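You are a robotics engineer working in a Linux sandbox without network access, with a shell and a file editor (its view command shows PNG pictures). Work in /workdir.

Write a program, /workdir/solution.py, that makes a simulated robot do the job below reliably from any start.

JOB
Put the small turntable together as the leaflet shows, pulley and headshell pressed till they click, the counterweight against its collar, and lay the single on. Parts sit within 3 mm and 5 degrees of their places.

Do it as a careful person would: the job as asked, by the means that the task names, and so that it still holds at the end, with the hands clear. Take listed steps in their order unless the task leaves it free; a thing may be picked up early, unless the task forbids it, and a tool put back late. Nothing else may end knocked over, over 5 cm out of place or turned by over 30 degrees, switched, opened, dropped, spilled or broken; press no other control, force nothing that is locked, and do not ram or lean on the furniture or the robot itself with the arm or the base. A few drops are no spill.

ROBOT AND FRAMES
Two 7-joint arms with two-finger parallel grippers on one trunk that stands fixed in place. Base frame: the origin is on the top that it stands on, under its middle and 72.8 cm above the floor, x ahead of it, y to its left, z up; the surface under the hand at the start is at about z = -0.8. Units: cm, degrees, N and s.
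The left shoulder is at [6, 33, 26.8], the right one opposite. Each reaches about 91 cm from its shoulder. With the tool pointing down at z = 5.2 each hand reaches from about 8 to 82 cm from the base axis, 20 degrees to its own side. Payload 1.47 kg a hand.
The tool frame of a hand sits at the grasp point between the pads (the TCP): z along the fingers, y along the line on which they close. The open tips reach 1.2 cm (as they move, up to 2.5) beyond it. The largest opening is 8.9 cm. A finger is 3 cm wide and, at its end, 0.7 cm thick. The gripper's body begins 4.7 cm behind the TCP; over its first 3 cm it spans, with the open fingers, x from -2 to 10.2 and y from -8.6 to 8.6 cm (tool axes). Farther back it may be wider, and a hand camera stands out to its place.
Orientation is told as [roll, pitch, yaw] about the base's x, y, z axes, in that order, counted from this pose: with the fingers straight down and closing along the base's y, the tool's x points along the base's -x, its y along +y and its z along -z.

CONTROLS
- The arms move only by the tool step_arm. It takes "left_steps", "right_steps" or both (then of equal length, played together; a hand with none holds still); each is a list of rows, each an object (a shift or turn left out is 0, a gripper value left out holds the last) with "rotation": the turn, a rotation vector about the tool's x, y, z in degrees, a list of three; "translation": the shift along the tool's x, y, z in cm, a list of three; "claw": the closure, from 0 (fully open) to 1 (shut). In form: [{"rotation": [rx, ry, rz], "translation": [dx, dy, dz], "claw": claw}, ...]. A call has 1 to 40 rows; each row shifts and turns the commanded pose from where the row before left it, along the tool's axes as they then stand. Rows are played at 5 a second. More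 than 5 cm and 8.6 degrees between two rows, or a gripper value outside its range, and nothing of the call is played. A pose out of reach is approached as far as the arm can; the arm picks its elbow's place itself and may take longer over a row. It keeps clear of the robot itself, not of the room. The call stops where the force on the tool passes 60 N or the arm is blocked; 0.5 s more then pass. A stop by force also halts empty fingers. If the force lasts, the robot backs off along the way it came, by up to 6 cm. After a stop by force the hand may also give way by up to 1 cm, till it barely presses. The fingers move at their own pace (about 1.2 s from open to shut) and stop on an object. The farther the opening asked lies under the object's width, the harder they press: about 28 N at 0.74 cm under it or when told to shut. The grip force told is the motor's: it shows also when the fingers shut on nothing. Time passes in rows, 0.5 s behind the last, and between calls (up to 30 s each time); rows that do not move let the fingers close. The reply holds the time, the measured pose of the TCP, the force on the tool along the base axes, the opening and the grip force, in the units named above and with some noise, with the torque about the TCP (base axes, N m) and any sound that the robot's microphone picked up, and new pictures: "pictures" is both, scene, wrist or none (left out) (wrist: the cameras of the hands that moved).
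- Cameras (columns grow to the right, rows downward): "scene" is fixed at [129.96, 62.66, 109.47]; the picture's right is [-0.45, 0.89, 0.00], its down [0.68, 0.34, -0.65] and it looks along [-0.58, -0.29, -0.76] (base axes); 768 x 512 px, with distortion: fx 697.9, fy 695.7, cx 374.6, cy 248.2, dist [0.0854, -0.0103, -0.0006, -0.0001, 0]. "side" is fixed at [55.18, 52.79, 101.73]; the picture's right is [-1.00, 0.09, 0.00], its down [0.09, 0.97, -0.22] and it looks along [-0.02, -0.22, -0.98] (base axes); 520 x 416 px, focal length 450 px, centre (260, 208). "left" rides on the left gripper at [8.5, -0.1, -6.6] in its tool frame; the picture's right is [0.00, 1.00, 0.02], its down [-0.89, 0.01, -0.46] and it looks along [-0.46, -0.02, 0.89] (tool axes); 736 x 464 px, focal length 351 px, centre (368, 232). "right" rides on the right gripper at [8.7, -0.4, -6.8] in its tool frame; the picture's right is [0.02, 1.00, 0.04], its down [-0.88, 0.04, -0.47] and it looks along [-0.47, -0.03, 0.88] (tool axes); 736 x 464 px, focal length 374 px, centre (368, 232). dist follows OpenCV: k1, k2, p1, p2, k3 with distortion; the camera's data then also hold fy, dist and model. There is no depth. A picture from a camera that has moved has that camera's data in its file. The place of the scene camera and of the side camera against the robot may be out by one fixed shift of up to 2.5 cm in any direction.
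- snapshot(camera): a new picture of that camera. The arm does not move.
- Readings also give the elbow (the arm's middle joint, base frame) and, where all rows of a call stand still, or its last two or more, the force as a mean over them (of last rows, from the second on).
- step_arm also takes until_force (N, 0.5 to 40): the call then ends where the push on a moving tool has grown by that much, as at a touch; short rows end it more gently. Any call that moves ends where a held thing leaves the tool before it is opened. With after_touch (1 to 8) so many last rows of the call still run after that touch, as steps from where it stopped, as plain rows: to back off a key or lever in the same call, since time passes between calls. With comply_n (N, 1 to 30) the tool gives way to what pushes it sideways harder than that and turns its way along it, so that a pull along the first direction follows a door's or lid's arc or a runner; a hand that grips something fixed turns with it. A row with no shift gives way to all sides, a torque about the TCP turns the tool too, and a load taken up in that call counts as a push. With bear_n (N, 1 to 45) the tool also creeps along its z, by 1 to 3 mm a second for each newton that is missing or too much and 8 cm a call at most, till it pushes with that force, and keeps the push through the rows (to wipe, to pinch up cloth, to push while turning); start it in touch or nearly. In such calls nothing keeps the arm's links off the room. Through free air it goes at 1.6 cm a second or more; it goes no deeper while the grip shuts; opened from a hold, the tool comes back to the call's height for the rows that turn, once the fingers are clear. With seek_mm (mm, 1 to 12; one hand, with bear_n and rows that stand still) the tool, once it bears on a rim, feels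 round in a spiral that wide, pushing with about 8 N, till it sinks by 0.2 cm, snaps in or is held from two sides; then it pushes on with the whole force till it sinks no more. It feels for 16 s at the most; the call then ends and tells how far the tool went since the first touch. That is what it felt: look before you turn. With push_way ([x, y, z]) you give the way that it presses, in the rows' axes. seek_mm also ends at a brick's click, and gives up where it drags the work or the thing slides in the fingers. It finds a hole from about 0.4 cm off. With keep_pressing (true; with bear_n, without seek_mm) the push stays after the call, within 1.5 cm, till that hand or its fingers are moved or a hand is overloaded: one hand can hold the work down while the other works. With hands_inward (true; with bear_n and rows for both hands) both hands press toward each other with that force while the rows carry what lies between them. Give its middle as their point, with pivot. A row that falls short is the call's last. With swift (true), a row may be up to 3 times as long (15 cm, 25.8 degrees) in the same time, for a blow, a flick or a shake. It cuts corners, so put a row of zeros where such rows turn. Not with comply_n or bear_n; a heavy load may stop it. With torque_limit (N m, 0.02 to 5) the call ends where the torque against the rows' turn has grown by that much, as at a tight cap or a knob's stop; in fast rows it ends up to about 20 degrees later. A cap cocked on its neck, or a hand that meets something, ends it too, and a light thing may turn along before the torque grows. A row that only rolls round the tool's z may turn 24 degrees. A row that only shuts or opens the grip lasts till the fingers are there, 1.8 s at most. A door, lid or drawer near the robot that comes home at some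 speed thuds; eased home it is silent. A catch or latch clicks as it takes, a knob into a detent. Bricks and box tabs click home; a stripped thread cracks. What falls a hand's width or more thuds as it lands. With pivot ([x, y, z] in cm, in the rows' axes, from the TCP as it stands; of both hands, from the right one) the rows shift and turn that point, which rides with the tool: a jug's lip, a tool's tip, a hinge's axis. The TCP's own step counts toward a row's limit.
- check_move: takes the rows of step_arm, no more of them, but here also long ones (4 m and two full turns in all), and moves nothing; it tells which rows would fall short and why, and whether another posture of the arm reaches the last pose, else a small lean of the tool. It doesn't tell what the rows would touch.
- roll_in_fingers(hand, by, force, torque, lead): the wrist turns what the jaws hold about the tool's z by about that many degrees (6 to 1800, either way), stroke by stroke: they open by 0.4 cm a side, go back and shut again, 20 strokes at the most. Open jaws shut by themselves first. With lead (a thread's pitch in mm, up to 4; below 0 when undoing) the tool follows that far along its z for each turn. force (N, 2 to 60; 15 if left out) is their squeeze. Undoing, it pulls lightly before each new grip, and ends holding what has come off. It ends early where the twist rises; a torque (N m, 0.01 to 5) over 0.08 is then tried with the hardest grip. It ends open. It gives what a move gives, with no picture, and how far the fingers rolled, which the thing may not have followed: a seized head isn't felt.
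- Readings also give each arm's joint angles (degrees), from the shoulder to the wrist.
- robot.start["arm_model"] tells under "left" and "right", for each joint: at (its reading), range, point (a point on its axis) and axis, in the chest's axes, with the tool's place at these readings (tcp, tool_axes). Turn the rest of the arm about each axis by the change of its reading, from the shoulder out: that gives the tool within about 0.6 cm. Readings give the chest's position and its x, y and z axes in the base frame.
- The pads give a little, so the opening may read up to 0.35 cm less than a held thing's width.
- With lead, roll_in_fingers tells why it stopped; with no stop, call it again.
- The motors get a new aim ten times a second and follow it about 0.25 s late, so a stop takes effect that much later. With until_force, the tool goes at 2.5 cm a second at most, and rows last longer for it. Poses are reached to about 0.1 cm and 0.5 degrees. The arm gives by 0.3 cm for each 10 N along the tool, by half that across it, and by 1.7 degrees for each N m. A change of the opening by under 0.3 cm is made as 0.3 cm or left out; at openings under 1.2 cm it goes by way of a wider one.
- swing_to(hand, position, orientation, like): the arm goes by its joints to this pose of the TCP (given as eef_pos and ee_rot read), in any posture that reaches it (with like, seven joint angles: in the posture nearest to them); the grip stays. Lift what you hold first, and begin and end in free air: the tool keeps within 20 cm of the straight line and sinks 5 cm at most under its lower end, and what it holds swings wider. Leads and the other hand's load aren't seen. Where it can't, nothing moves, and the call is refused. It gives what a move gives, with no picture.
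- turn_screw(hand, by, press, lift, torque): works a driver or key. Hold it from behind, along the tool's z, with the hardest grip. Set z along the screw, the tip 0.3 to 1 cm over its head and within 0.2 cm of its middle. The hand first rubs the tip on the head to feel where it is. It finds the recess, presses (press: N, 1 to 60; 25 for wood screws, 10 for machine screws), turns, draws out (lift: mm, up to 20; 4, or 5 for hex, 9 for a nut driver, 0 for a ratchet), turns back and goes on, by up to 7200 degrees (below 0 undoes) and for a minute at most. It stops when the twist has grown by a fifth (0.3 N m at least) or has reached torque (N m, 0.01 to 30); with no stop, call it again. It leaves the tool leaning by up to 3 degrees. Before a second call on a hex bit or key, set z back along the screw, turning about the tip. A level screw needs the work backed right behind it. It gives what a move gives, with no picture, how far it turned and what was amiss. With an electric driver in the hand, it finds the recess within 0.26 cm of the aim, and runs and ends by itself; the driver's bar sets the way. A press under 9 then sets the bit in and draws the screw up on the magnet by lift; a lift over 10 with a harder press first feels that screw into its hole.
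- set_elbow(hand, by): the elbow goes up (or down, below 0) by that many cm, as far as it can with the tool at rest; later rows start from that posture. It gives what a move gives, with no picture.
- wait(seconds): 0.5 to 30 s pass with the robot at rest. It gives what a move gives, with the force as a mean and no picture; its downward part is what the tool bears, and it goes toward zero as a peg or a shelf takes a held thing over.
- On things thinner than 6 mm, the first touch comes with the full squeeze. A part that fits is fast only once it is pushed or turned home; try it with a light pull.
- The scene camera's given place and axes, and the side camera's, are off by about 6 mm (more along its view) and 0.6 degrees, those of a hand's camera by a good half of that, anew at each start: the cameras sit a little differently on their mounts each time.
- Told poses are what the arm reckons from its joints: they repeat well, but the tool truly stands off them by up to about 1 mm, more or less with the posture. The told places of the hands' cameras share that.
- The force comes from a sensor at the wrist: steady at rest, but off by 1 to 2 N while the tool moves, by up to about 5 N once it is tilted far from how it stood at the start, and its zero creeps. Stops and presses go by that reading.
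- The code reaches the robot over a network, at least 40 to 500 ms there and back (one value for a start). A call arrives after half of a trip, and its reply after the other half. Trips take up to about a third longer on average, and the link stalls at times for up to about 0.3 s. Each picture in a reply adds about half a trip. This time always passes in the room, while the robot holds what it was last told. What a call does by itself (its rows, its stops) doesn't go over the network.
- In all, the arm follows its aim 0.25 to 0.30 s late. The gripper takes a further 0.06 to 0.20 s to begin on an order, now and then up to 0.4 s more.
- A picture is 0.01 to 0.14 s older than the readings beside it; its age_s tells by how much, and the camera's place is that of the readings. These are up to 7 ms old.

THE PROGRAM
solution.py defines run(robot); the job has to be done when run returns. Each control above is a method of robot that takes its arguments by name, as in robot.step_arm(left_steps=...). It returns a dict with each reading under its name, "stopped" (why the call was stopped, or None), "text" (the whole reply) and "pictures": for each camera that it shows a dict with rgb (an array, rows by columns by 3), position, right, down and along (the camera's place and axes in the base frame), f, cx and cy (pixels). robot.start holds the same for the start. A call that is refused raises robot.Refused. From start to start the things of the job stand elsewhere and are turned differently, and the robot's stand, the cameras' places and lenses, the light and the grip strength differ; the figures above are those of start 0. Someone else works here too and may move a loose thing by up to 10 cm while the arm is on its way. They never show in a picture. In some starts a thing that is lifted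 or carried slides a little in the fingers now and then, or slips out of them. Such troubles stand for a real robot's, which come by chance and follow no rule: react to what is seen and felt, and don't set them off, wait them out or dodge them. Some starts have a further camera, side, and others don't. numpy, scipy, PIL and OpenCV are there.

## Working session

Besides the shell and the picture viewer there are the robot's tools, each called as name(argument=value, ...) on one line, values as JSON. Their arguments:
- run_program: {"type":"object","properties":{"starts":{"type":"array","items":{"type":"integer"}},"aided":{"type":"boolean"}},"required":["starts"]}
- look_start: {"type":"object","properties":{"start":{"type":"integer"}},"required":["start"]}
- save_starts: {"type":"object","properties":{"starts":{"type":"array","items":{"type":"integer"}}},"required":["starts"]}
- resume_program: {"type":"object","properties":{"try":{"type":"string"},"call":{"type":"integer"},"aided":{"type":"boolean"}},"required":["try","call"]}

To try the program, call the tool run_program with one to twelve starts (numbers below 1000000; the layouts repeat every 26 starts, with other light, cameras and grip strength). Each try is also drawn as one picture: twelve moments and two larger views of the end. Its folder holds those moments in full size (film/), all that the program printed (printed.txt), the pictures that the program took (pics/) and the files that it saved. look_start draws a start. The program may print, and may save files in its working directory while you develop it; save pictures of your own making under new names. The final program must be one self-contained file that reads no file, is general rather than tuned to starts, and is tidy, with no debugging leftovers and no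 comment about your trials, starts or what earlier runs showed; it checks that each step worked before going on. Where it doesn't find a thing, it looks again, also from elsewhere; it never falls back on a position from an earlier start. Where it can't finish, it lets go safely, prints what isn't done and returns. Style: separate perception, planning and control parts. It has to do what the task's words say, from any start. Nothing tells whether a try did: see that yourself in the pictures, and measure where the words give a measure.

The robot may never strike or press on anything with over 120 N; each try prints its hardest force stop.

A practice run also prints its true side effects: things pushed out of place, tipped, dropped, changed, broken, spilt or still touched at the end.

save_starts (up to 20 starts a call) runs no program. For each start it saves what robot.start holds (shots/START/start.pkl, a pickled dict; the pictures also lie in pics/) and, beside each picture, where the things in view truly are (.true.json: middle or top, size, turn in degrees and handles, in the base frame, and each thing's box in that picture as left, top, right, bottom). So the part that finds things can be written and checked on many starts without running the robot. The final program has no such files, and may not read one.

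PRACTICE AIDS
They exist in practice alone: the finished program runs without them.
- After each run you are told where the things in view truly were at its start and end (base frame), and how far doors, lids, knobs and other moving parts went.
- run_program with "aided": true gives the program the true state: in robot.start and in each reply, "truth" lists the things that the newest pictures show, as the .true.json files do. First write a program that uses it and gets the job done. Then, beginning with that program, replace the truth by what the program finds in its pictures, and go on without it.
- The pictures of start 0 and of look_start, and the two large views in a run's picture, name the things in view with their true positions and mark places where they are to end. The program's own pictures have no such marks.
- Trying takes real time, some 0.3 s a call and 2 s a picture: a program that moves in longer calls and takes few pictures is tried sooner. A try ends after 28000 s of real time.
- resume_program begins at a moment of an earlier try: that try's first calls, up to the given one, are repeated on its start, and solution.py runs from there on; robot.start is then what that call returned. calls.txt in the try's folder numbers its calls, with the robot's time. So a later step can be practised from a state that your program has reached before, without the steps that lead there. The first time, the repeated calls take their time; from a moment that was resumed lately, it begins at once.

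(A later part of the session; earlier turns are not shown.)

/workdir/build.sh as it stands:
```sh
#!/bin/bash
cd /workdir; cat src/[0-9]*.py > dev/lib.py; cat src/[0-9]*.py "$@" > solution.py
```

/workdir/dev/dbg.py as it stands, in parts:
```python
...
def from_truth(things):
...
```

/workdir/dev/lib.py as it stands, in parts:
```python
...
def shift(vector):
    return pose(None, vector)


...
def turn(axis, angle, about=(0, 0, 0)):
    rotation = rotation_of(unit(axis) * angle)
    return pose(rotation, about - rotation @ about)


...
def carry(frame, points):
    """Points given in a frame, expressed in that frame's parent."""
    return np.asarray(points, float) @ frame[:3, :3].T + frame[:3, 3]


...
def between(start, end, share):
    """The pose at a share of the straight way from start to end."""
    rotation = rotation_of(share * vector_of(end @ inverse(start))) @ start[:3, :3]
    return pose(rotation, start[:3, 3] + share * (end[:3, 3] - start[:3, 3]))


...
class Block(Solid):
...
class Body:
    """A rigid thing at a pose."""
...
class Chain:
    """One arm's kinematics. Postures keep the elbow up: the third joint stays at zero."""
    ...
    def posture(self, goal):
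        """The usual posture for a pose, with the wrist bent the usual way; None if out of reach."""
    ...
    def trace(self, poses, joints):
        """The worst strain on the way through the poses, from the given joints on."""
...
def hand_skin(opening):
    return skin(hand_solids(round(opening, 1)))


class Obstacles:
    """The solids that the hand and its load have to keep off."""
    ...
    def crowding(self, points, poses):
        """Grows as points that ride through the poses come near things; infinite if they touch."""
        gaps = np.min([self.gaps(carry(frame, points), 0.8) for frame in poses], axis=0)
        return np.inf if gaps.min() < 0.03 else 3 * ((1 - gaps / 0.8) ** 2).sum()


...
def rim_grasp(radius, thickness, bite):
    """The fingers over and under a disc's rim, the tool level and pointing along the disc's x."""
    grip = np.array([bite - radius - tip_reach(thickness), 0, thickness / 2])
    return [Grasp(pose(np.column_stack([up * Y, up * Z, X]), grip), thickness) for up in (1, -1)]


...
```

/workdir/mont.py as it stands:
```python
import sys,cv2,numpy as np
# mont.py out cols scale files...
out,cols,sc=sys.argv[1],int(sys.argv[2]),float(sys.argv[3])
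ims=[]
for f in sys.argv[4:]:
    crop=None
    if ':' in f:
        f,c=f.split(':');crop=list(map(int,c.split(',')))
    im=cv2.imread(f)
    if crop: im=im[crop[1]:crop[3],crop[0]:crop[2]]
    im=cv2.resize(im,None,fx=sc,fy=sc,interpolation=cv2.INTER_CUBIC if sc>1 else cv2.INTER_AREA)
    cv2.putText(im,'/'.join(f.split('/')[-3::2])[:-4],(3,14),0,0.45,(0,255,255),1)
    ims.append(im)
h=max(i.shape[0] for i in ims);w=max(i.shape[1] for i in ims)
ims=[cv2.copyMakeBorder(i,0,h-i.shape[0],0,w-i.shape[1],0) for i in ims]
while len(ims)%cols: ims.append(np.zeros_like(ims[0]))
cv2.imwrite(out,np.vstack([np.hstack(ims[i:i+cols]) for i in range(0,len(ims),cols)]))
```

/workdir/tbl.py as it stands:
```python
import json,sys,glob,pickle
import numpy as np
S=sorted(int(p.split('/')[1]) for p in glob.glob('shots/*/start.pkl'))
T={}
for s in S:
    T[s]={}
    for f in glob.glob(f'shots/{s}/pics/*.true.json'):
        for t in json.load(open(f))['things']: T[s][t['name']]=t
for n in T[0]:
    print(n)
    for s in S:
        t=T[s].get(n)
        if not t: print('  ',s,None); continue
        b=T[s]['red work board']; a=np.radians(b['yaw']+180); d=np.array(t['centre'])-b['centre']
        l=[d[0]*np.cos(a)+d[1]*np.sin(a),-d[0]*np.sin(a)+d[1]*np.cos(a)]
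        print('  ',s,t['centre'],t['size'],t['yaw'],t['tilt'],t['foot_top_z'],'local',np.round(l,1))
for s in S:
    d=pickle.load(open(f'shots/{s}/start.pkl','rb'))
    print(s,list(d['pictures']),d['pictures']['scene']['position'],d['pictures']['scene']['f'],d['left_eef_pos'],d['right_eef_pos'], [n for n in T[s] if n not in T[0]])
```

```bash
cd /workdir && python3 tbl.py | cut -c1-200 && ls runs runs/005 runs/005/* | head -60
```

```text
turntable plinth
   0 [60.4, 20.5, 5.0] [27.0, 20.0, 9.8] 3.0 0 [0.1, 9.9] local [ 2.1 -1.8]
   1 [54.4, 13.3, 5.2] [27.0, 20.0, 9.8] -170.0 0 [0.3, 10.1] local [ 0.1 -4.7]
   2 [53.5, 18.2, 5.3] [27.0, 20.0, 9.8] -163.0 0 [0.4, 10.2] local [ 0.  -4.9]
   3 [57.2, 10.0, 5.2] [27.0, 20.0, 9.8] 170.0 0 [0.3, 10.1] local [-1.2 -5.1]
   4 [56.7, 17.8, 5.4] [27.0, 20.0, 9.8] -169.0 0 [0.5, 10.3] local [-1.9 -4.4]
   5 [58.5, 12.6, 5.4] [27.0, 20.0, 9.8] 172.0 0 [0.5, 10.3] local [-1.2 -4.9]
   6 [55.1, 10.8, 5.3] [27.0, 20.0, 9.8] 174.0 0 [0.4, 10.2] local [-1.4 -5.5]
   7 [56.4, 17.7, 4.9] [27.0, 20.0, 9.8] 178.0 0 [0.0, 9.8] local [-1.4 -3.8]
   8 [57.3, 9.9, 5.4] [27.0, 20.0, 9.8] -170.0 0 [0.5, 10.3] local [-1.  -3.1]
   9 [53.8, 11.4, 5.3] [27.0, 20.0, 9.8] 176.0 0 [0.4, 10.2] local [-1.2 -5.8]
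   10 [55.6, 16.9, 4.9] [27.0, 20.0, 9.8] -166.0 0 [0.0, 9.8] local [-1.1 -2.4]
   11 [54.2, 10.8, 5.5] [27.0, 20.0, 9.8] 177.0 0 [0.6, 10.4] local [-0.6 -4.4]
   12 [54.5, 24.0, 4.9] [27.0, 20.0, 9.8] 172.0 0 [0.0, 9.8] local [-1.7 -5.1]
idler wheel
   0 [59.6, 36.1, 0.6] [3.0, 3.0, 1.0] -173.0 0 [0.1, 1.1] local [ 1.5 13.8]
   1 [26.5, 29.2, 0.8] [3.0, 3.0, 1.0] 129.0 0 [0.3, 1.3] local [-27.8  11.2]
   2 [55.8, 37.2, 0.9] [3.0, 3.0, 1.0] 162.0 0 [0.4, 1.4] local [ 3.3 13.9]
   3 [49.7, 33.8, -0.1] [3.0, 3.0, 1.0] 36.0 0 [-0.6, 0.4] local [-9.1 18.5]
   4 [74.4, 38.0, 1.0] [3.0, 3.0, 1.0] 31.0 0 [0.5, 1.5] local [18.2 13.5]
   5 [60.6, 29.6, 1.0] [3.0, 3.0, 1.0] 97.0 0 [0.5, 1.5] local [ 1.5 12.1]
   6 [57.2, 30.0, 0.9] [3.0, 3.0, 1.0] -36.0 0 [0.4, 1.4] local [ 0.  13.8]
   7 [57.1, 37.2, 0.1] [3.0, 3.0, 1.0] 81.0 21 [-1.0, 1.2] local [-1.1 15.7]
   8 [33.1, 24.1, 1.0] [3.0, 3.0, 1.0] -85.0 0 [0.5, 1.5] local [-26.4   8.9]
   9 [49.0, 33.3, 0.5] [3.0, 3.0, 1.0] 0.0 23 [-0.5, 1.6] local [-7.5 15.7]
   10 [73.8, 26.5, 0.5] [3.0, 3.0, 1.0] -40.0 0 [0.0, 1.0] local [18.   5.2]
   11 [54.6, 33.7, 0.2] [3.0, 3.0, 1.0] 145.0 0 [-0.3, 0.7] local [-2.2 18.5]
   12 [61.2, 42.7, 0.5] [3.0, 3.0, 1.0] -125.0 0 [0.0, 1.0] local [ 6.9 12.8]
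platter hub
   0 [82.8, 33.8, 2.7] [5.2, 5.2, 5.2] -99.0 0 [0.1, 5.3] local [24.7 11.1]
   1 [78.4, 32.4, 2.9] [5.2, 5.2, 5.2] 0.0 0 [0.3, 5.5] local [24.1 14.4]
   2 [79.5, 38.2, 3.0] [5.2, 5.2, 5.2] 153.0 0 [0.4, 5.6] local [27.1 13.7]
   3 [79.2, 25.9, 2.9] [5.2, 5.2, 5.2] 179.0 0 [0.3, 5.5] local [20.5 11.2]
   4 [81.9, 37.3, 3.1] [5.2, 5.2, 5.2] 143.0 0 [0.5, 5.7] local [25.5 11.9]
   5 [83.4, 32.2, 3.1] [5.2, 5.2, 5.2] 179.0 0 [0.5, 5.7] local [24.4 13.9]
   6 [77.5, 31.2, 2.1] [5.2, 5.2, 5.2] 142.0 55 [-2.3, 6.5] local [20.3 15.7]
   7 [64.0, 31.5, 2.6] [5.2, 5.2, 5.2] -123.0 0 [0.0, 5.2] local [ 5.9 10.1]
   8 [78.0, 25.5, 3.1] [5.2, 5.2, 5.2] 168.0 0 [0.5, 5.7] local [18.2 14.2]
   9 [84.7, 25.9, 3.0] [5.2, 5.2, 5.2] 90.0 0 [0.4, 5.6] local [28.6 10.8]
   10 [82.1, 31.3, 2.6] [5.2, 5.2, 5.2] -56.0 0 [0.0, 5.2] local [26.8  9.1]
   11 [85.7, 26.4, 3.2] [5.2, 5.2, 5.2] -175.0 0 [0.6, 5.8] local [29.4 13.9]
   12 [81.9, 46.1, 2.6] [5.2, 5.2, 5.2] -144.0 0 [0.0, 5.2] local [27.8 14. ]
teal platter
   0 [34.2, 18.0, 2.8] [15.0, 15.0, 1.0] 49.0 0 [2.3, 3.3] local [-24.2  -3.9]
   1 [30.1, 14.4, 3.0] [15.0, 15.0, 1.0] 53.0 0 [2.5, 3.5] local [-24.2  -3.6]
   2 [29.2, 18.1, 3.1] [15.0, 15.0, 1.0] 101.0 0 [2.6, 3.6] local [-24.2  -3.7]
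   3 [34.3, 11.8, 3.0] [15.0, 15.0, 1.0] 12.0 0 [2.5, 3.5] local [-24.1  -3.7]
   4 [34.4, 15.8, 3.2] [15.0, 15.0, 1.0] 117.0 0 [2.7, 3.7] local [-24.2  -3.7]
   5 [35.5, 12.8, 3.2] [15.0, 15.0, 1.0] 128.0 0 [2.7, 3.7] local [-24.1  -3.9]
   6 [32.4, 13.3, 3.1] [15.0, 15.0, 1.0] 82.0 0 [2.6, 3.6] local [-24.2  -3.7]
   7 [33.6, 18.0, 2.7] [15.0, 15.0, 1.0] -138.0 0 [2.2, 3.2] local [-24.2  -3.9]
   8 [34.2, 11.4, 3.2] [15.0, 15.0, 1.0] -95.0 0 [2.7, 3.7] local [-24.2  -3.6]
   9 [31.0, 15.2, 3.1] [15.0, 15.0, 1.0] -76.0 0 [2.6, 3.6] local [-24.2  -3.6]
   10 [32.7, 13.3, 2.7] [15.0, 15.0, 1.0] -133.0 0 [2.2, 3.2] local [-24.2  -3.6]
   11 [30.8, 13.2, 3.3] [15.0, 15.0, 1.0] -76.0 0 [2.8, 3.8] local [-24.1  -4. ]
   12 [32.0, 23.2, 2.7] [15.0, 15.0, 1.0] -12.0 0 [2.2, 3.2] local [-24.2  -3.6]
tone arm
   0 [22.1, 22.6, 4.2] [2.2, 3.0, 16.0] -179.0 90 [2.7, 5.7] local [-36.2   0.9]
   1 [18.1, 19.2, 4.4] [2.2, 3.0, 16.0] 180.0 90 [2.9, 5.9] local [-36.2   1.2]
   2 [17.0, 22.3, 4.5] [2.2, 3.0, 16.0] -177.0 90 [3.0, 6.0] local [-36.2   1.1]
   3 [22.4, 16.8, 4.3] [2.2, 3.0, 16.0] 179.0 90 [2.8, 5.9] local [-36.1   1.1]
   4 [21.9, 19.3, 4.6] [2.2, 3.0, 16.0] -173.0 90 [3.1, 6.1] local [-36.2   1.3]
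   5 [23.3, 17.1, 4.6] [2.2, 3.0, 16.0] -178.0 90 [3.1, 6.1] local [-36.2   0.9]
   6 [20.5, 18.5, 4.5] [2.2, 3.0, 16.0] 178.0 90 [2.9, 6.0] local [-36.3   1. ]
   7 [21.7, 23.0, 4.1] [2.2, 3.0, 16.0] 179.0 90 [2.6, 5.6] local [-36.2   0.9]
   8 [22.7, 17.3, 4.5] [2.2, 3.0, 16.0] 175.0 90 [3.0, 6.1] local [-36.1   1.3]
   9 [19.4, 20.9, 4.5] [2.2, 3.0, 16.0] 176.0 90 [3.0, 6.0] local [-36.2   1.3]
   10 [20.3, 16.9, 4.1] [2.2, 3.0, 16.0] -174.0 90 [2.6, 5.6] local [-36.2   1.3]
   11 [19.2, 19.0, 4.6] [2.2, 3.0, 16.0] 175.0 90 [3.1, 6.2] local [-36.2   0.7]
   12 [19.6, 26.7, 4.1] [2.2, 3.0, 16.0] -174.0 90 [2.6, 5.6] local [-36.2   1.2]
counterweight
   0 [47.2, 33.3, 1.3] [2.4, 2.4, 1.6] 180.0 90 [0.1, 2.6] local [-10.9  11.2]
   1 [43.5, 29.3, 1.5] [2.4, 2.4, 1.6] 180.0 90 [0.2, 2.8] local [-10.8  11.3]
   2 [41.7, 33.7, 1.6] [2.4, 2.4, 1.6] -177.0 90 [0.4, 2.9] local [-10.9  11.2]
   3 [47.8, 26.5, 1.4] [2.4, 2.4, 1.6] 179.0 90 [0.2, 2.7] local [-10.9  11.2]
   4 [45.9, 32.3, 1.7] [2.4, 2.4, 1.6] -173.0 90 [0.4, 3.0] local [-10.8  11.3]
   5 [48.2, 28.3, 1.7] [2.4, 2.4, 1.6] -178.0 90 [0.4, 3.0] local [-10.9  11.2]
   6 [46.2, 27.8, 1.6] [2.4, 2.4, 1.6] 178.0 90 [0.3, 2.8] local [-10.9  11.2]
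   7 [47.1, 32.8, 1.2] [2.4, 2.4, 1.6] 179.0 90 [-0.1, 2.5] local [-11.   11.1]
   8 [48.0, 27.3, 1.6] [2.4, 2.4, 1.6] 103.0 90 [0.3, 3.0] local [-11.8  13.4]
   9 [45.4, 29.1, 1.6] [2.4, 2.4, 1.6] 176.0 90 [0.3, 2.9] local [-10.8  11.3]
   10 [44.4, 29.5, 1.2] [2.4, 2.4, 1.6] -174.0 90 [-0.1, 2.5] local [-10.9  11.3]
   11 [45.2, 27.1, 1.7] [2.4, 2.4, 1.6] 175.0 90 [0.5, 3.0] local [-11.   11.1]
   12 [43.7, 39.4, 1.2] [2.4, 2.4, 1.6] -174.0 90 [-0.1, 2.5] local [-10.9  11.3]
centre adaptor
   0 [68.8, 38.0, 0.5] [3.7, 3.7, 1.4] 60.0 20 [-1.0, 2.1] local [10.8 15.5]
   1 [56.2, 29.6, 1.0] [3.7, 3.7, 1.4] 62.0 0 [0.3, 1.7] local [ 1.9 11.6]
   2 [71.5, 39.5, 0.8] [3.7, 3.7, 1.4] 79.0 21 [-0.6, 2.3] local [19.1 15.4]
   3 [69.7, 25.0, 1.0] [3.7, 3.7, 1.4] -62.0 0 [0.3, 1.7] local [11.  10.1]
   4 [67.9, 35.2, 1.2] [3.7, 3.7, 1.4] -29.0 0 [0.5, 1.9] local [11.4 11.5]
   5 [69.2, 29.0, 1.2] [3.7, 3.7, 1.4] 153.0 0 [0.5, 1.9] local [10.1 11.2]
   6 [69.6, 26.0, 1.1] [3.7, 3.7, 1.4] 33.0 0 [0.4, 1.8] local [12.6 10.2]
   7 [85.4, 37.3, 0.3] [3.7, 3.7, 1.4] -103.0 16 [-1.0, 1.6] local [27.2 16.3]
   8 [55.3, 25.5, 1.2] [3.7, 3.7, 1.4] -75.0 0 [0.5, 1.9] local [-4.4 12.3]
   9 [68.3, 32.1, 0.7] [3.7, 3.7, 1.4] 49.0 18 [-0.7, 2.2] local [11.8 15.9]
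   10 [69.8, 32.2, 0.7] [3.7, 3.7, 1.4] 167.0 0 [0.0, 1.4] local [14.7 11.3]
   11 [63.0, 26.1, 1.3] [3.7, 3.7, 1.4] -25.0 0 [0.6, 2.0] local [ 6.8 11.6]
   12 [72.5, 36.3, 0.7] [3.7, 3.7, 1.4] -1.0 0 [0.0, 1.4] local [17.4  5.2]
vinyl single
   0 [84.2, 18.9, 2.7] [17.5, 17.5, 0.2] 180.0 0 [2.6, 2.8] local [25.8 -3.9]
   1 [80.1, 14.1, 2.9] [17.5, 17.5, 0.2] 169.0 0 [2.8, 3.0] local [25.8 -3.9]
   2 [79.1, 20.5, 3.0] [17.5, 17.5, 0.2] 15.0 0 [2.9, 3.1] local [25.7 -4. ]
   3 [84.3, 10.8, 2.8] [17.5, 17.5, 0.2] -4.0 0 [2.8, 2.9] local [25.9 -3.8]
   4 [84.0, 21.4, 3.1] [17.5, 17.5, 0.2] 29.0 0 [3.0, 3.2] local [25.7 -4.2]
   5 [85.5, 14.7, 3.1] [17.5, 17.5, 0.2] 2.0 0 [3.0, 3.2] local [25.9 -3.7]
   6 [82.3, 11.5, 2.9] [17.5, 17.5, 0.2] -168.0 0 [2.9, 3.0] local [25.7 -3.8]
   7 [83.6, 17.4, 2.6] [17.5, 17.5, 0.2] 14.0 0 [2.5, 2.7] local [25.8 -3.7]
   8 [84.0, 6.7, 3.0] [17.5, 17.5, 0.2] 1.0 0 [3.0, 3.1] local [25.8 -4. ]
   9 [80.9, 11.4, 3.0] [17.5, 17.5, 0.2] -179.0 0 [2.9, 3.1] local [25.8 -3.9]
   10 [82.4, 18.2, 2.6] [17.5, 17.5, 0.2] -8.0 0 [2.5, 2.7] local [25.7 -3.9]
   11 [80.6, 9.2, 3.1] [17.5, 17.5, 0.2] 157.0 0 [3.1, 3.2] local [25.8 -3.7]
   12 [81.8, 28.1, 2.6] [17.5, 17.5, 0.2] -3.0 0 [2.5, 2.7] local [25.8 -3.9]
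motor pulley
   0 [62.5, 34.9, 0.8] [1.4, 1.4, 1.4] 59.0 0 [0.1, 1.5] local [ 4.4 12.5]
   1 [47.6, 31.4, 1.0] [1.4, 1.4, 1.4] -2.0 0 [0.3, 1.7] local [-6.7 13.4]
   2 [47.7, 36.2, 1.1] [1.4, 1.4, 1.4] -124.0 0 [0.4, 1.8] local [-4.8 13.4]
   3 [53.3, 26.0, 1.0] [1.4, 1.4, 1.4] -41.0 0 [0.3, 1.7] local [-5.4 10.8]
   4 [61.0, 37.3, 1.2] [1.4, 1.4, 1.4] -143.0 0 [0.5, 1.9] local [ 4.8 14.4]
   5 [57.4, 28.1, 1.2] [1.4, 1.4, 1.4] -134.0 0 [0.5, 1.9] local [-1.7 10.7]
   6 [48.9, 29.9, 1.1] [1.4, 1.4, 1.4] 99.0 0 [0.4, 1.8] local [-8.3 13.4]
   7 [50.3, 31.9, 0.7] [1.4, 1.4, 1.4] 150.0 0 [0.0, 1.4] local [-7.8 10.3]
   8 [53.5, 31.4, 0.3] [1.4, 1.4, 1.4] 143.0 0 [-0.4, 1.0] local [-6.7 18. ]
   9 [60.7, 33.0, 0.2] [1.4, 1.4, 1.4] -160.0 0 [-0.5, 0.9] local [ 4.2 16.2]
   10 [50.0, 29.1, 0.7] [1.4, 1.4, 1.4] -20.0 0 [0.0, 1.4] local [-5.4 10.3]
   11 [59.2, 25.9, 1.3] [1.4, 1.4, 1.4] 37.0 0 [0.6, 2.0] local [ 3.  11.1]
   12 [46.5, 41.8, 0.7] [1.4, 1.4, 1.4] -3.0 0 [0.0, 1.4] local [-7.8 13.4]
headshell
   0 [37.0, 32.6, 1.2] [3.0, 2.2, 4.2] 72.0 90 [0.1, 2.3] local [-21.1  10.7]
   1 [33.1, 28.2, 1.4] [3.0, 2.2, 4.2] 24.0 90 [0.3, 2.5] local [-21.2  10.2]
   2 [31.2, 31.7, 1.5] [3.0, 2.2, 4.2] -88.0 90 [0.4, 2.6] local [-21.5   9.7]
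   3 [39.0, 25.3, 1.3] [3.0, 2.2, 4.2] -142.0 90 [0.3, 2.4] local [-19.7   9.9]
   4 [37.5, 32.7, 1.6] [3.0, 2.2, 4.2] 55.0 90 [0.5, 2.7] local [-19.1  12.7]
   5 [39.1, 30.3, 1.6] [3.0, 2.2, 4.2] 84.0 90 [0.5, 2.7] local [-19.9  13.5]
   6 [35.3, 28.2, 1.4] [3.0, 2.2, 4.2] -20.0 90 [0.4, 2.5] local [-21.8  11.2]
   7 [38.1, 31.4, 1.1] [3.0, 2.2, 4.2] 115.0 90 [0.0, 2.2] local [-20.    9.6]
   8 [39.0, 27.1, 1.5] [3.0, 2.2, 4.2] 143.0 90 [0.5, 2.6] local [-20.8  12.4]
   9 [37.5, 29.9, 1.5] [3.0, 2.2, 4.2] -65.0 90 [0.4, 2.6] local [-18.7  11.5]
   10 [36.6, 28.0, 1.1] [3.0, 2.2, 4.2] -154.0 90 [0.0, 2.2] local [-18.8  10.6]
   11 [36.2, 30.1, 1.6] [3.0, 2.2, 4.2] -82.0 90 [0.6, 2.7] local [-20.2  13.3]
   12 [36.6, 36.4, 1.1] [3.0, 2.2, 4.2] -138.0 90 [0.0, 2.2] local [-18.3   9.1]
leaflet
   0 [60.3, -10.4, 12.5] [42.0, 19.3, 26.5] 178.0 0 [-0.8, 25.8] local [  1.4 -32.7]
   1 [50.4, -13.3, 12.7] [42.0, 19.3, 26.5] 171.0 0 [-0.6, 25.9] local [ -3.9 -31.3]
   2 [53.8, -4.3, 12.8] [42.0, 19.3, 26.5] -178.0 0 [-0.5, 26.1] local [ -0.8 -27.4]
   3 [57.3, -15.3, 12.6] [42.0, 19.3, 26.5] 175.0 0 [-0.6, 25.9] local [ -0.7 -30.4]
   4 [62.3, -9.2, 12.9] [42.0, 19.3, 26.5] -167.0 0 [-0.4, 26.2] local [  0.4 -31.9]
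   5 [62.4, -15.7, 12.9] [42.0, 19.3, 26.5] -172.0 0 [-0.4, 26.1] local [  1.7 -33.3]
   6 [51.7, -17.1, 12.7] [42.0, 19.3, 26.5] 179.0 0 [-0.5, 26.0] local [ -3.8 -33.5]
   7 [44.0, -9.8, 12.4] [42.0, 19.3, 26.5] -176.0 0 [-0.9, 25.6] local [-13.4 -31.5]
   8 [56.1, -18.8, 12.8] [42.0, 19.3, 26.5] 176.0 0 [-0.4, 26.1] local [  0.3 -31.8]
   9 [41.6, -12.8, 12.8] [42.0, 19.3, 26.5] 176.0 0 [-0.5, 26.0] local [-11.7 -30.8]
   10 [50.9, -13.9, 12.4] [42.0, 19.3, 26.5] 176.0 0 [-0.9, 25.7] local [ -9.  -32.5]
   11 [43.8, -14.6, 12.9] [42.0, 19.3, 26.5] 169.0 0 [-0.3, 26.2] local [ -8.8 -30.6]
   12 [53.9, -1.0, 12.4] [42.0, 19.3, 26.5] -168.0 0 [-0.9, 25.6] local [ -5.  -29.9]
red work board
   0 [58.3, 22.3, 2.5] [78.0, 30.0, 6.5] -179.0 0 [-0.8, 5.7] local [0. 0.]
   1 [54.3, 18.0, 2.7] [78.0, 30.0, 6.5] 180.0 0 [-0.6, 5.9] local [0. 0.]
   2 [53.2, 23.1, 2.8] [78.0, 30.0, 6.5] -177.0 0 [-0.5, 6.0] local [0. 0.]
   3 [58.5, 15.1, 2.6] [78.0, 30.0, 6.5] 179.0 0 [-0.6, 5.9] local [0. 0.]
   4 [58.0, 22.4, 2.9] [78.0, 30.0, 6.5] -173.0 0 [-0.4, 6.1] local [0. 0.]
   5 [59.5, 17.5, 2.9] [78.0, 30.0, 6.5] -178.0 0 [-0.4, 6.1] local [0. 0.]
   6 [56.7, 16.2, 2.7] [78.0, 30.0, 6.5] 178.0 0 [-0.5, 6.0] local [0. 0.]
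   7 [57.9, 21.5, 2.4] [78.0, 30.0, 6.5] 179.0 0 [-0.9, 5.6] local [0. 0.]
   8 [58.6, 12.9, 2.8] [78.0, 30.0, 6.5] 175.0 0 [-0.4, 6.1] local [0. 0.]
   9 [55.4, 17.1, 2.8] [78.0, 30.0, 6.5] 176.0 0 [-0.5, 6.0] local [0. 0.]
   10 [56.4, 19.4, 2.4] [78.0, 30.0, 6.5] -174.0 0 [-0.9, 5.6] local [0. 0.]
   11 [55.2, 15.1, 2.9] [78.0, 30.0, 6.5] 175.0 0 [-0.3, 6.2] local [0. 0.]
   12 [55.7, 29.3, 2.4] [78.0, 30.0, 6.5] -174.0 0 [-0.9, 5.6] local [0. 0.]
0 ['scene', 'right', 'left', 'side'] [129.96  62.66 109.47] 697.9 [40.0, 50.07, 26.38] [39.1, 3.03, 28.75] []
1 ['scene', 'right', 'left', 'side'] [137.1   41.32 105.14] 698.2 [41.75, 48.59, 26.6] [38.99, 3.24, 28.4] []
2 ['scene', 'right', 'left', 'side'] [100.    66.9   79.07] 520.6 [35.87, 49.7, 35.31] [46.26, -0.5, 32.64] []
3 ['scene', 'right', 'left', 'side'] [14.46 77.92 65.05] 619.3 [32.52, 32.92, 36.3] [38.88, -4.56, 27.82] []
4 ['scene', 'right', 'left', 'side'] [110.3   75.92  64.46] 544.8 [38.65, 51.09, 31.5] [46.3, 0.43, 34.62] []
5 ['scene', 'right', 'left', 'side'] [115.4   70.17  60.07] 621.4 [37.32, 38.41, 29.6] [56.44, -7.16, 27.44] []
6 ['scene', 'right', 'left', 'side'] [115.85  55.47  68.71] 528.2 [39.08, 36.42, 27.89] [51.94, -1.16, 27.93] []
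7 ['scene', 'right', 'left', 'side'] [116.17  72.14 114.74] 677.4 [40.94, 49.25, 28.46] [53.26, -2.54, 27.27] []
8 ['scene', 'right', 'left', 'side'] [117.35  30.44  79.03] 466.3 [35.83, 36.52, 31.8] [39.0, -3.51, 31.54] []
9 ['scene', 'right', 'left', 'side'] [108.26  36.23  84.53] 474.5 [39.0, 34.27, 32.1] [46.21, -2.26, 26.85] []
10 ['scene', 'right', 'left', 'side'] [128.1   45.03  59.56] 536.6 [40.16, 46.5, 31.43] [46.26, -0.59, 29.25] []
11 ['scene', 'right', 'left', 'side'] [123.1   54.31  64.22] 582.8 [39.33, 41.14, 32.63] [46.24, -0.88, 36.61] []
12 ['scene', 'right', 'left', 'side'] [109.86  73.39  69.08] 522.1 [41.01, 49.26, 28.09] [38.76, 5.57, 29.4] []
runs:
002_start1
003_start1
004_start1
005_start1ls: cannot access 'runs/005': No such file or directory
ls: cannot access 'runs/005/*': No such file or directory
```

View /workdir/start0/pics/000_scene.png

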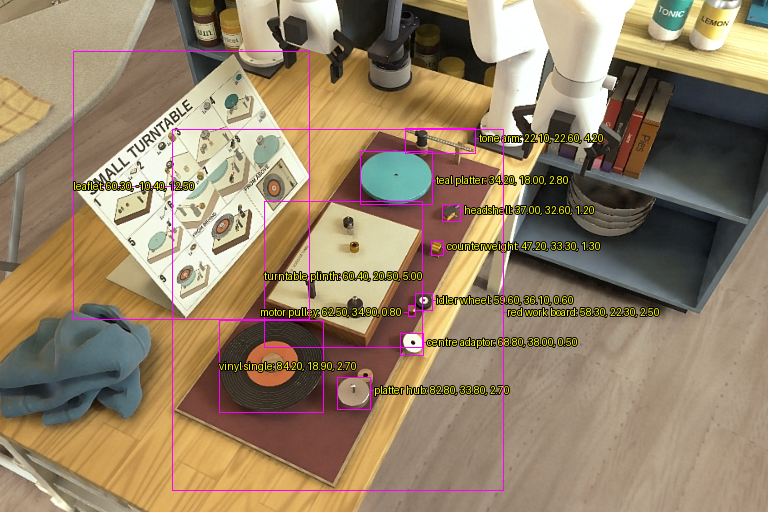

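```bash
cd /workdir && ls runs/004_start1 runs/004_start1/pics runs/005_start1 runs/005_start1/film | head -120; cat dev/e2.py
```

```text
runs/004_start1:
calls.txt
film
film.png
log.pkl
pics
printed.txt
solution.py

runs/004_start1/pics:
000_left.json
000_left.png
000_right.json
000_right.png
000_scene.json
000_scene.png
000_side.json
000_side.png
077_left.json
077_left.png
079_left.json
079_left.png
082_left.json
082_left.png
084_left.json
084_left.png
086_left.json
086_left.png
089_left.json
089_left.png
091_left.json
091_left.png
094_left.json
094_left.png
096_left.json
096_left.png
099_left.json
099_left.png
101_left.json
101_left.png
105_left.json
105_left.png
107_left.json
107_left.png
110_left.json
110_left.png
112_left.json
112_left.png
116_left.json
116_left.png
118_left.json
118_left.png
121_left.json
121_left.png
123_left.json
123_left.png
127_left.json
127_left.png
129_left.json
129_left.png
131_left.json
131_left.png
135_left.json
135_left.png
137_left.json
137_left.png
139_left.json
139_left.png
142_left.json
142_left.png
150_left.json
150_left.png
151_right.json
151_right.png
155_left.json
155_left.png
156_right.json
156_right.png
159_left.json
159_left.png
160_right.json
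160_right.png
163_left.json
163_left.png
164_right.json
164_right.png
167_left.json
167_left.png
168_right.json
168_right.png

runs/005_start1:
calls.txt
film
film.png
log.pkl
pics
printed.txt
solution.py

runs/005_start1/film:
00_0s.png
01_19s.png
02_37s.png
03_53s.png
04_69s.png
05_90s.png
06_106s.png
07_126s.png
08_151s.png
09_178s.png
10_213s.png
11_241s.png
def run(robot):
    T={t['name']:t for t in robot.start['truth']}
    L=Arm2(robot,'left');Rr=Arm2(robot,'right')
    Rr.go(Rr.p+[0,0,14]);Rr.go([25,-35,42])
    L.go([42,42,32])
    L.swing([45,30,30],TA(0))
    # fine motion
    def row(t=(0,0,0),r=(0,0,0),n=1):
        o=L.upd(robot.step_arm(left_steps=[{'translation':list(t),'rotation':list(r)}]*n))
        print('row',t,r,n,o['left_eef_pos'],o['left_ee_rot'],o['left_contact_force'],o['clock'])
    for i in range(3): row()
    for i in range(6): row((0.02,0,0))
    for i in range(8): row((-0.02,0,0))
    for i in range(6): row((0,0.05,0))
    for i in range(6): row((0,-0.05,0))
    for i in range(6): row(r=(0,0,0.2))
    for i in range(6): row(r=(0,0,-0.2))
    for t in [(2,0,0),(-2,0,0),(0,2,0),(0,-2,0),(0,0,2),(0,0,-2)]:
        row(t);row();row(n=4)
    o=robot.wait(seconds=2);print(o['text'])
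    pl=T['turntable plinth'];z0=pl['foot_top_z'][0];a=np.radians(pl['yaw'])
    def PL(x,y,z): return np.array([pl['centre'][0]+x*np.cos(a)-y*np.sin(a),pl['centre'][1]+x*np.sin(a)+y*np.cos(a),z0+z])
    L.look('plinth',PL(0,0,4),36,TA(0,-10),5)
    for az,lean,d in [(0,-15,17),(90,30,20),(150,35,20),(120,0,17)]:
        L.look('drive',PL(-6,-1,5),d,TA(az,lean),12)
    L.look('plinth',PL(0,0,4),32,TA(90,0),5)
    for az,lean,d in [(140,30,22),(90,0,20),(0,35,20),(0,-10,19),(-60,0,20)]:
        L.look('post',PL(10,3,7),d,TA(az,lean),12)
    L.go([45,28,22],TA(0))
    for n in ['headshell','counterweight']:
        c=np.array(T[n]['centre'])
        for az,lean,d in [(24,-5,16),(24,30,21),(80,40,17),(114,40,17)]:
            L.look(n,c,d,TA(az,lean),14)
        L.go([45,28,22],TA(0))
    c=np.array(T['tone arm']['centre'])
    for az,lean,d in [(0,20,19),(0,45,20),(-50,25,22)]:
        L.look('arm',c,d,TA(az,lean),10)
    L.go([45,28,22],TA(0))
    c=np.array(T['platter hub']['centre'])
    for az,lean,side,d in [(0,-35,0,17),(90,35,-30,18),(150,45,-20,18)]:
        L.look('hub',c,d,TA(az,lean,side),10)
    L.look('single',np.array(T['vinyl single']['centre']),26,TA(130,45,0),5)
    L.go([45,25,30],TA(0))
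    Rr.swing([30,-10,40],TA(90,-45))
    L.go([45,25,35],TA(80))
    Rr.go([38,5,38],TA(70,-100))
    for cl in (0,0.4,0.75,1):
        L.go(L.p,claw=cl);o=L.upd(robot.wait(seconds=1));print(cl,o['left_width'])
        L.snap('claw');Rr.snap('claw')
    L.go(L.p,TA(-10));L.snap('claw');Rr.snap('claw')
    pickle.dump((L.log,Rr.log),open('log.pkl','wb'))
```

```bash
cd /workdir && P=runs/004_start1/pics; python3 mont.py /tmp/m.png 2 1 $P/142_left.png $P/129_left.png $P/160_right.png $P/159_left.png
```

```text
(no output)
```

View /tmp/m.png

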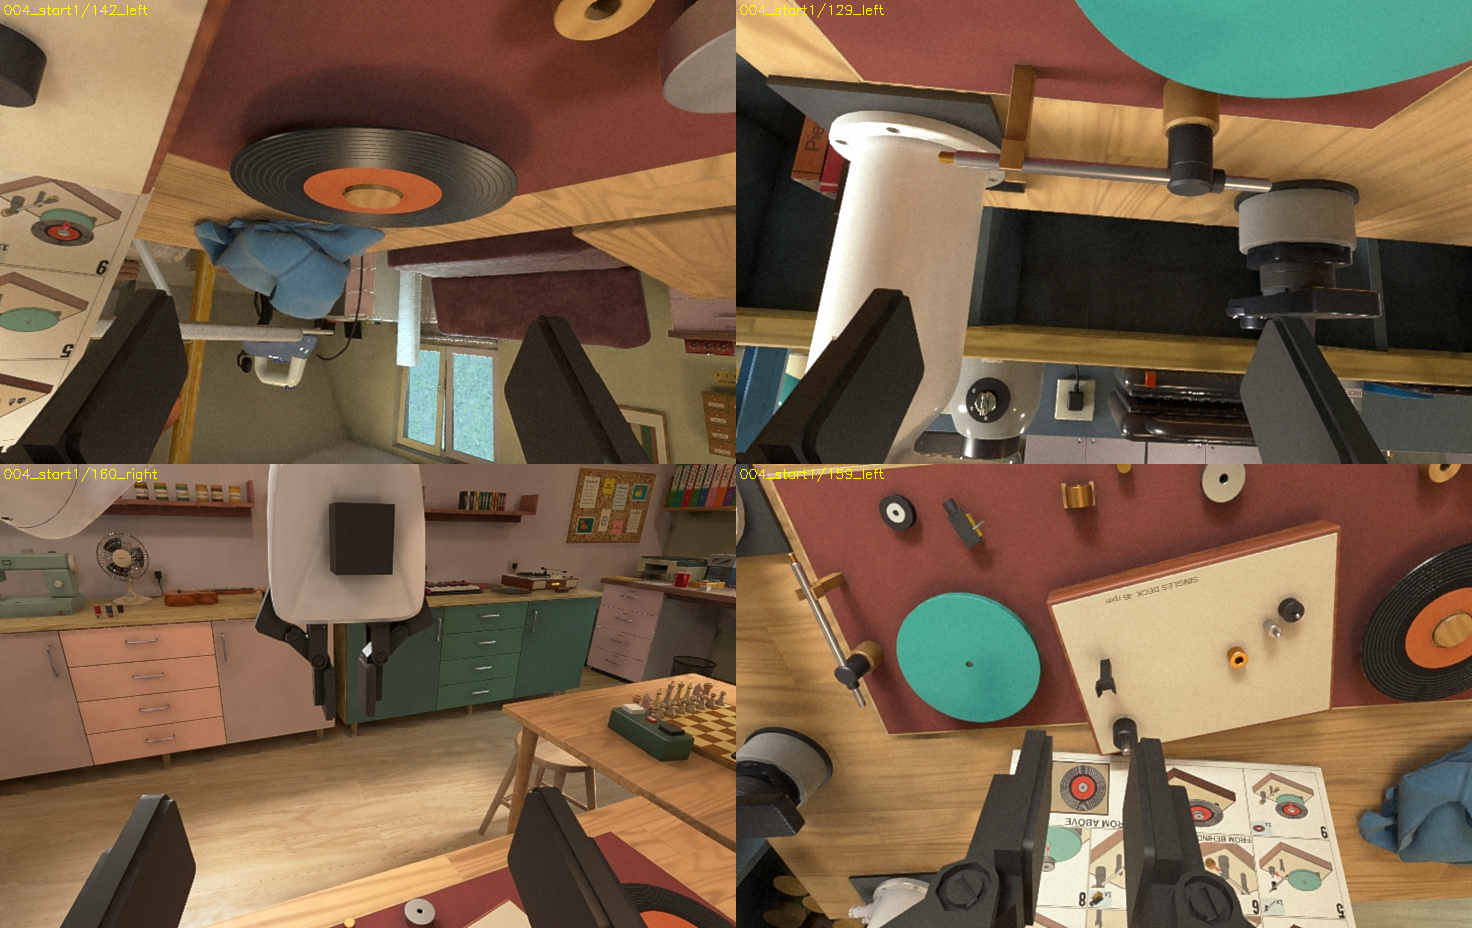

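```bash
cd /workdir && cat > /tmp/k1.py <<'EOF'
import sys;sys.path.insert(0,'dev')
from lib import *
import pickle,json,glob,time
exec(open('dev/dbg.py').read())
def load(s):
    d=pickle.load(open(f'shots/{s}/start.pkl','rb'));T={}
    for f in glob.glob(f'shots/{s}/pics/*.true.json'):
        for t in json.load(open(f))['things']: T[t['name']]=t
    return d,from_truth(T.values())
for s in range(13):
    d,B=load(s);C=Chain(d,'left')
    if s==0: print(C.limits.T, C.points, C.tool)
    room=Body('room',(Block((-70,-70,-5),(60,40,-.9),'wood'),Block((-40,-10,0),(30,0,30),'white',frame=shift((0,-17.5,-.9))@turn(X,24))),B['board'].frame)
    for n,R,t,b,w,zs in (('platter',7.5,1,2,3,7.2),('single',8.75,.18,1.1,1.8,8.2)):
        gone=['pulley','idler','hub','platter']+(['tone arm','counterweight','headshell','adaptor','single'] if n=='single' else [])
        obs=Obstacles([room,*[v for k,v in B.items() if k not in gone]])
        for gi,g in enumerate(rim_grasp(R,t,b)):
            out=[]
            for h in range(-180,180,10):
                D=shift(B[n].position)@turn(Z,h)
                E=D@turn(Y,35,np.array([-R,0,0]))@shift(((w-t)/2-.15)*Z)@g.tool;G=D@turn(Y,15,3*X)@g.tool
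                q=C.posture(E)
                if q is None: continue
                P=[E@shift(-4*Z),E,between(E,G,.5),G]
                c=C.trace(P,q);k=obs.crowding(hand_skin(w),P)
                if c+k<20: out.append(f'{h}:{c:.1f}+{k:.1f}')
            print(s,n,gi,'pick',' '.join(out));out=[]
            for h in range(-180,180,10):
                G=shift(carry(B['plinth'].frame,[-3.5,0,zs]))@turn(Z,h)@g.tool;q=C.posture(G)
                if q is None: continue
                P=[shift(4*Z)@G,G,G@shift(-3*Z)]
                c=C.trace(P,q);k=obs.crowding(hand_skin(t+1.1),P)
                if c+k<20: out.append(f'{h}:{c:.1f}+{k:.1f}')
            print(s,n,gi,'place',' '.join(out))
EOF
./build.sh dev/dbg.py dev/e3.py; python3 /tmp/k1.py | cut -c1-220
```

```text
[[-175. -116. -175.   -3. -175.  -95. -175.]
 [ 175.  118.  175.  181.  175.  178.  175.]] [[ 5.99 32.99 26.8 ]
 [ 5.99 32.99 26.8 ]
 [ 0.39 24.12 54.16]
 [ 4.75 26.52 55.83]
 [33.83 45.63 51.07]
 [33.83 45.63 51.07]
 [40.   50.05 41.37]] [[-1.   -0.   -0.   40.  ]
 [-0.    1.   -0.   50.04]
 [ 0.   -0.   -1.   26.39]
 [ 0.    0.    0.    1.  ]]
0 platter 0 pick -120:0.0+5.1 -80:0.0+5.9 -70:0.1+1.4
0 platter 0 place -100:0.0+1.4 -90:0.0+0.1 -80:0.0+0.3 -10:1.6+1.4 0:0.3+1.2 10:0.0+1.4
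0 platter 1 pick -120:0.0+5.0
0 platter 1 place -100:0.0+1.4 -90:0.0+0.1 -80:0.0+0.3 -10:1.6+2.5 0:0.3+1.2 10:0.0+1.4
0 single 0 pick -60:0.0+1.2
0 single 0 place -110:1.5+0.0 -100:0.0+0.0 -90:0.0+0.0 -80:0.0+0.0 -70:0.0+0.0 -60:0.0+0.0 -50:0.0+0.9 -40:0.0+2.7 -30:0.1+0.3 -20:1.2+0.0 -10:1.6+0.0 0:0.2+1.0 10:0.0+1.0 20:0.0+0.0
0 single 1 pick 
0 single 1 place -110:1.6+0.0 -100:0.0+0.0 -90:0.0+0.0 -80:0.0+0.0 -70:0.0+0.0 -60:0.0+0.0 -50:0.0+0.9 -40:0.0+2.7 -30:0.1+0.3 -20:1.2+0.0 -10:1.6+0.0 0:0.2+1.0 10:0.0+1.0
1 platter 0 pick -130:0.0+6.6 -120:0.0+5.2 -90:0.0+10.8 -80:0.3+5.2
1 platter 0 place -90:0.0+2.3 -80:0.0+1.8 -70:0.0+0.6
1 platter 1 pick -130:0.0+1.4 -120:0.0+7.1 -90:0.0+8.4
1 platter 1 place -90:0.0+2.3 -80:0.0+1.8 -70:0.0+0.6
1 single 0 pick -80:0.5+1.0 -60:0.0+0.2 -50:0.0+0.0
1 single 0 place -110:0.2+0.0 -100:0.0+0.0 -90:0.0+0.0 -80:0.0+0.0 -70:0.0+0.0 -60:0.0+0.0 -50:0.0+0.0
1 single 1 pick -80:0.6+1.0 -60:0.1+0.2
1 single 1 place -110:0.2+0.0 -100:0.0+0.0 -90:0.0+0.0 -80:0.0+0.0 -70:0.0+0.0 -60:0.0+0.0 -50:0.0+0.0
2 platter 0 pick -120:0.0+3.7 -80:0.1+4.4 -70:1.3+1.4
2 platter 0 place -80:0.0+0.3 -70:0.0+0.1 -60:0.0+1.4
2 platter 1 pick -130:0.0+1.4 -120:0.0+4.3
2 platter 1 place -80:0.0+0.3 -70:0.0+0.1 -60:0.0+1.4
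2 single 0 pick -80:1.0+0.2 -50:0.0+0.2
2 single 0 place -110:0.8+0.9 -100:0.0+0.0 -90:0.0+0.0 -80:0.0+0.0 -70:0.0+0.0 -60:0.0+0.0 -50:0.0+0.0 -40:0.0+0.3
2 single 1 pick -80:1.2+0.2
2 single 1 place -110:0.8+0.9 -100:0.0+0.0 -90:0.0+0.0 -80:0.0+0.0 -70:0.0+0.0 -60:0.0+0.0 -50:0.0+0.0 -40:0.0+1.3
3 platter 0 pick -90:0.0+3.1 -80:0.0+0.8 -70:0.6+0.8
3 platter 0 place -110:0.5+1.5 -100:0.0+0.1 -90:0.0+0.6
3 platter 1 pick -90:0.0+3.0
3 platter 1 place -110:0.5+1.5 -100:0.0+0.1 -90:0.0+0.6
3 single 0 pick -60:0.0+0.2 -50:0.0+0.0 -40:0.3+0.0
3 single 0 place -110:1.5+0.0 -100:0.0+0.0 -90:0.0+0.0 -80:0.0+0.0 -70:0.0+0.0
3 single 1 pick -60:0.3+0.3 -50:0.1+0.2
3 single 1 place -110:1.6+0.0 -100:0.0+0.0 -90:0.0+0.0 -80:0.0+0.0 -70:0.0+0.0
4 platter 0 pick -80:0.0+1.4 -70:0.3+1.4 40:0.0+4.9
4 platter 0 place -90:0.0+0.9 -80:0.0+0.1 -70:0.0+0.5
4 platter 1 pick 
4 platter 1 place -90:0.0+0.9 -80:0.0+0.1 -70:0.0+0.5
4 single 0 pick -50:0.0+0.2 -40:0.0+0.0
4 single 0 place -100:0.0+0.0 -90:0.0+0.0 -80:0.0+0.0 -70:0.0+0.0 -60:0.0+0.0 -50:0.0+0.0
4 single 1 pick -50:0.1+0.1
4 single 1 place -100:0.0+0.0 -90:0.0+0.0 -80:0.0+0.0 -70:0.0+0.0 -60:0.0+0.0 -50:0.0+0.0
5 platter 0 pick -90:0.0+2.2 -80:0.0+1.4 -70:0.3+1.4
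5 platter 0 place -100:0.0+0.1 -90:0.0+0.3
5 platter 1 pick -120:0.0+1.4 -90:0.0+2.6
5 platter 1 place -100:0.0+0.1 -90:0.0+0.3
5 single 0 pick -50:0.0+0.2 -40:0.1+0.0
5 single 0 place -100:0.0+0.0 -90:0.0+0.0 -80:0.0+0.0 -70:0.0+0.0 -60:0.0+2.4
5 single 1 pick -50:0.2+0.0 -40:0.2+2.9
5 single 1 place -100:0.0+0.0 -90:0.0+0.0 -80:0.0+0.0 -70:0.0+0.0
6 platter 0 pick -120:0.0+3.0 -110:0.0+5.9 -80:0.0+2.5 -70:1.1+1.0
6 platter 0 place -110:0.0+1.8 -100:0.0+0.1 -90:0.0+0.2 -80:0.0+2.9
6 platter 1 pick -120:0.0+4.5 -110:0.0+5.8
6 platter 1 place -110:0.0+1.8 -100:0.0+0.1 -90:0.0+0.2 -80:0.0+2.9
6 single 0 pick -60:0.0+0.2 -50:0.0+0.0
6 single 0 place -110:0.2+0.0 -100:0.0+0.0 -90:0.0+0.0 -80:0.0+0.0 -70:0.0+0.0 -60:0.0+0.9
6 single 1 pick -60:0.2+0.4 -50:0.0+0.2
6 single 1 place -110:0.2+0.0 -100:0.0+0.0 -90:0.0+0.0 -80:0.0+0.0 -70:0.0+0.0
7 platter 0 pick -90:0.0+3.7 -80:0.0+1.4 -70:0.2+1.4
7 platter 0 place -100:0.0+0.3 -90:0.0+0.1 -80:0.0+1.1
7 platter 1 pick -90:0.0+3.6
7 platter 1 place -100:0.0+0.3 -90:0.0+0.1 -80:0.0+1.1
7 single 0 pick -60:0.0+0.2 -50:0.0+0.0
7 single 0 place -100:0.0+0.0 -90:0.0+0.0 -80:0.0+0.0 -70:0.0+0.0 -60:0.0+0.2
7 single 1 pick -60:0.2+0.2
7 single 1 place -100:0.0+0.0 -90:0.0+0.0 -80:0.0+0.0 -70:0.0+0.0 -60:0.0+0.5
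8 platter 0 pick -130:0.0+3.0 -120:0.0+3.5 -100:0.0+4.2 -90:0.0+2.6 -80:0.0+0.8 -70:0.7+3.8 20:0.0+3.5
8 platter 0 place -90:0.0+0.6 -80:0.0+1.8 -70:0.0+2.3
8 platter 1 pick -130:0.0+1.0 -120:0.0+1.7 -100:0.0+4.2 -90:0.0+5.3
8 platter 1 place -90:0.0+0.6 -80:0.0+1.8 -70:0.0+2.3
8 single 0 pick -60:0.0+0.2
8 single 0 place -100:0.0+0.0 -90:0.0+0.0 -80:0.0+0.0 -70:0.0+0.0 -60:0.0+0.0 -50:0.0+0.0
8 single 1 pick 
8 single 1 place -100:0.0+0.0 -90:0.0+0.0 -80:0.0+0.0 -70:0.0+0.0 -60:0.0+0.0 -50:0.0+0.0
9 platter 0 pick -130:0.0+5.3 -120:0.0+11.4 -90:0.0+1.6 -80:0.1+1.4 -70:1.4+4.8 30:0.0+5.4
9 platter 0 place -110:0.0+2.9 -100:0.0+0.2 -90:0.0+0.1 -80:0.0+1.8
9 platter 1 pick -130:0.0+3.9 -120:0.0+9.3 -100:0.0+2.6
9 platter 1 place -110:0.0+2.9 -100:0.0+0.2 -90:0.0+0.1 -80:0.0+1.8
9 single 0 pick -60:0.0+0.2 -50:0.0+0.0
9 single 0 place -110:0.0+0.0 -100:0.0+0.0 -90:0.0+0.0 -80:0.0+0.0 -70:0.0+0.0 -60:0.0+0.5
9 single 1 pick -60:0.1+0.1 -50:0.0+5.0
9 single 1 place -110:0.0+0.0 -100:0.0+0.0 -90:0.0+0.0 -80:0.0+0.0 -70:0.0+0.0 -60:0.0+2.6
10 platter 0 pick -90:0.0+3.2 -80:0.0+1.4 -70:0.9+1.4 40:0.0+5.4
10 platter 0 place -90:0.0+1.8 -80:0.0+0.1 -70:0.0+0.2 -60:0.0+2.9
10 platter 1 pick -90:0.0+3.0
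10 platter 1 place -90:0.0+1.8 -80:0.0+0.1 -70:0.0+0.2 -60:0.0+2.9
10 single 0 pick -50:0.0+0.2
10 single 0 place -100:0.0+0.0 -90:0.0+0.0 -80:0.0+0.0 -70:0.0+0.0 -60:0.0+0.0 -50:0.0+0.0 -40:0.0+0.9
10 single 1 pick 
10 single 1 place -100:0.0+0.0 -90:0.0+0.0 -80:0.0+0.0 -70:0.0+0.0 -60:0.0+0.0 -50:0.0+0.0
11 platter 0 pick -120:0.0+3.0 -90:0.0+0.8 -80:0.2+0.8 20:0.0+3.8
11 platter 0 place -100:0.0+2.0 -90:0.0+0.1 -80:0.0+1.4
11 platter 1 pick -130:0.0+2.1 -120:0.0+1.4 -90:0.0+5.8
11 platter 1 place -100:0.0+2.0 -90:0.0+0.1 -80:0.0+1.4
11 single 0 pick -60:0.0+0.2 -50:0.0+2.1
11 single 0 place -110:0.0+0.0 -100:0.0+0.0 -90:0.0+0.0 -80:0.0+0.0 -70:0.0+0.0 -60:0.0+0.3
11 single 1 pick -60:0.1+0.2
11 single 1 place -110:0.0+0.0 -100:0.0+0.0 -90:0.0+0.0 -80:0.0+0.0 -70:0.0+0.0 -60:0.0+1.3
12 platter 0 pick -90:0.0+5.1 -80:0.0+1.4 -70:0.0+1.4 -60:0.8+4.8 40:0.0+6.0
12 platter 0 place -100:0.0+0.1 -90:0.0+0.3
12 platter 1 pick -90:0.0+1.6
12 platter 1 place -100:0.0+0.1 -90:0.0+0.3
12 single 0 pick -50:0.0+0.2 -40:0.0+0.0 -30:0.1+0.0
12 single 0 place -100:0.0+0.0 -90:0.0+0.0 -80:0.0+0.0 -70:0.0+0.0 -60:0.0+2.4
12 single 1 pick -50:0.0+0.1 -40:0.0+0.0
12 single 1 place -100:0.0+0.0 -90:0.0+0.0 -80:0.0+0.0 -70:0.0+0.0
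```

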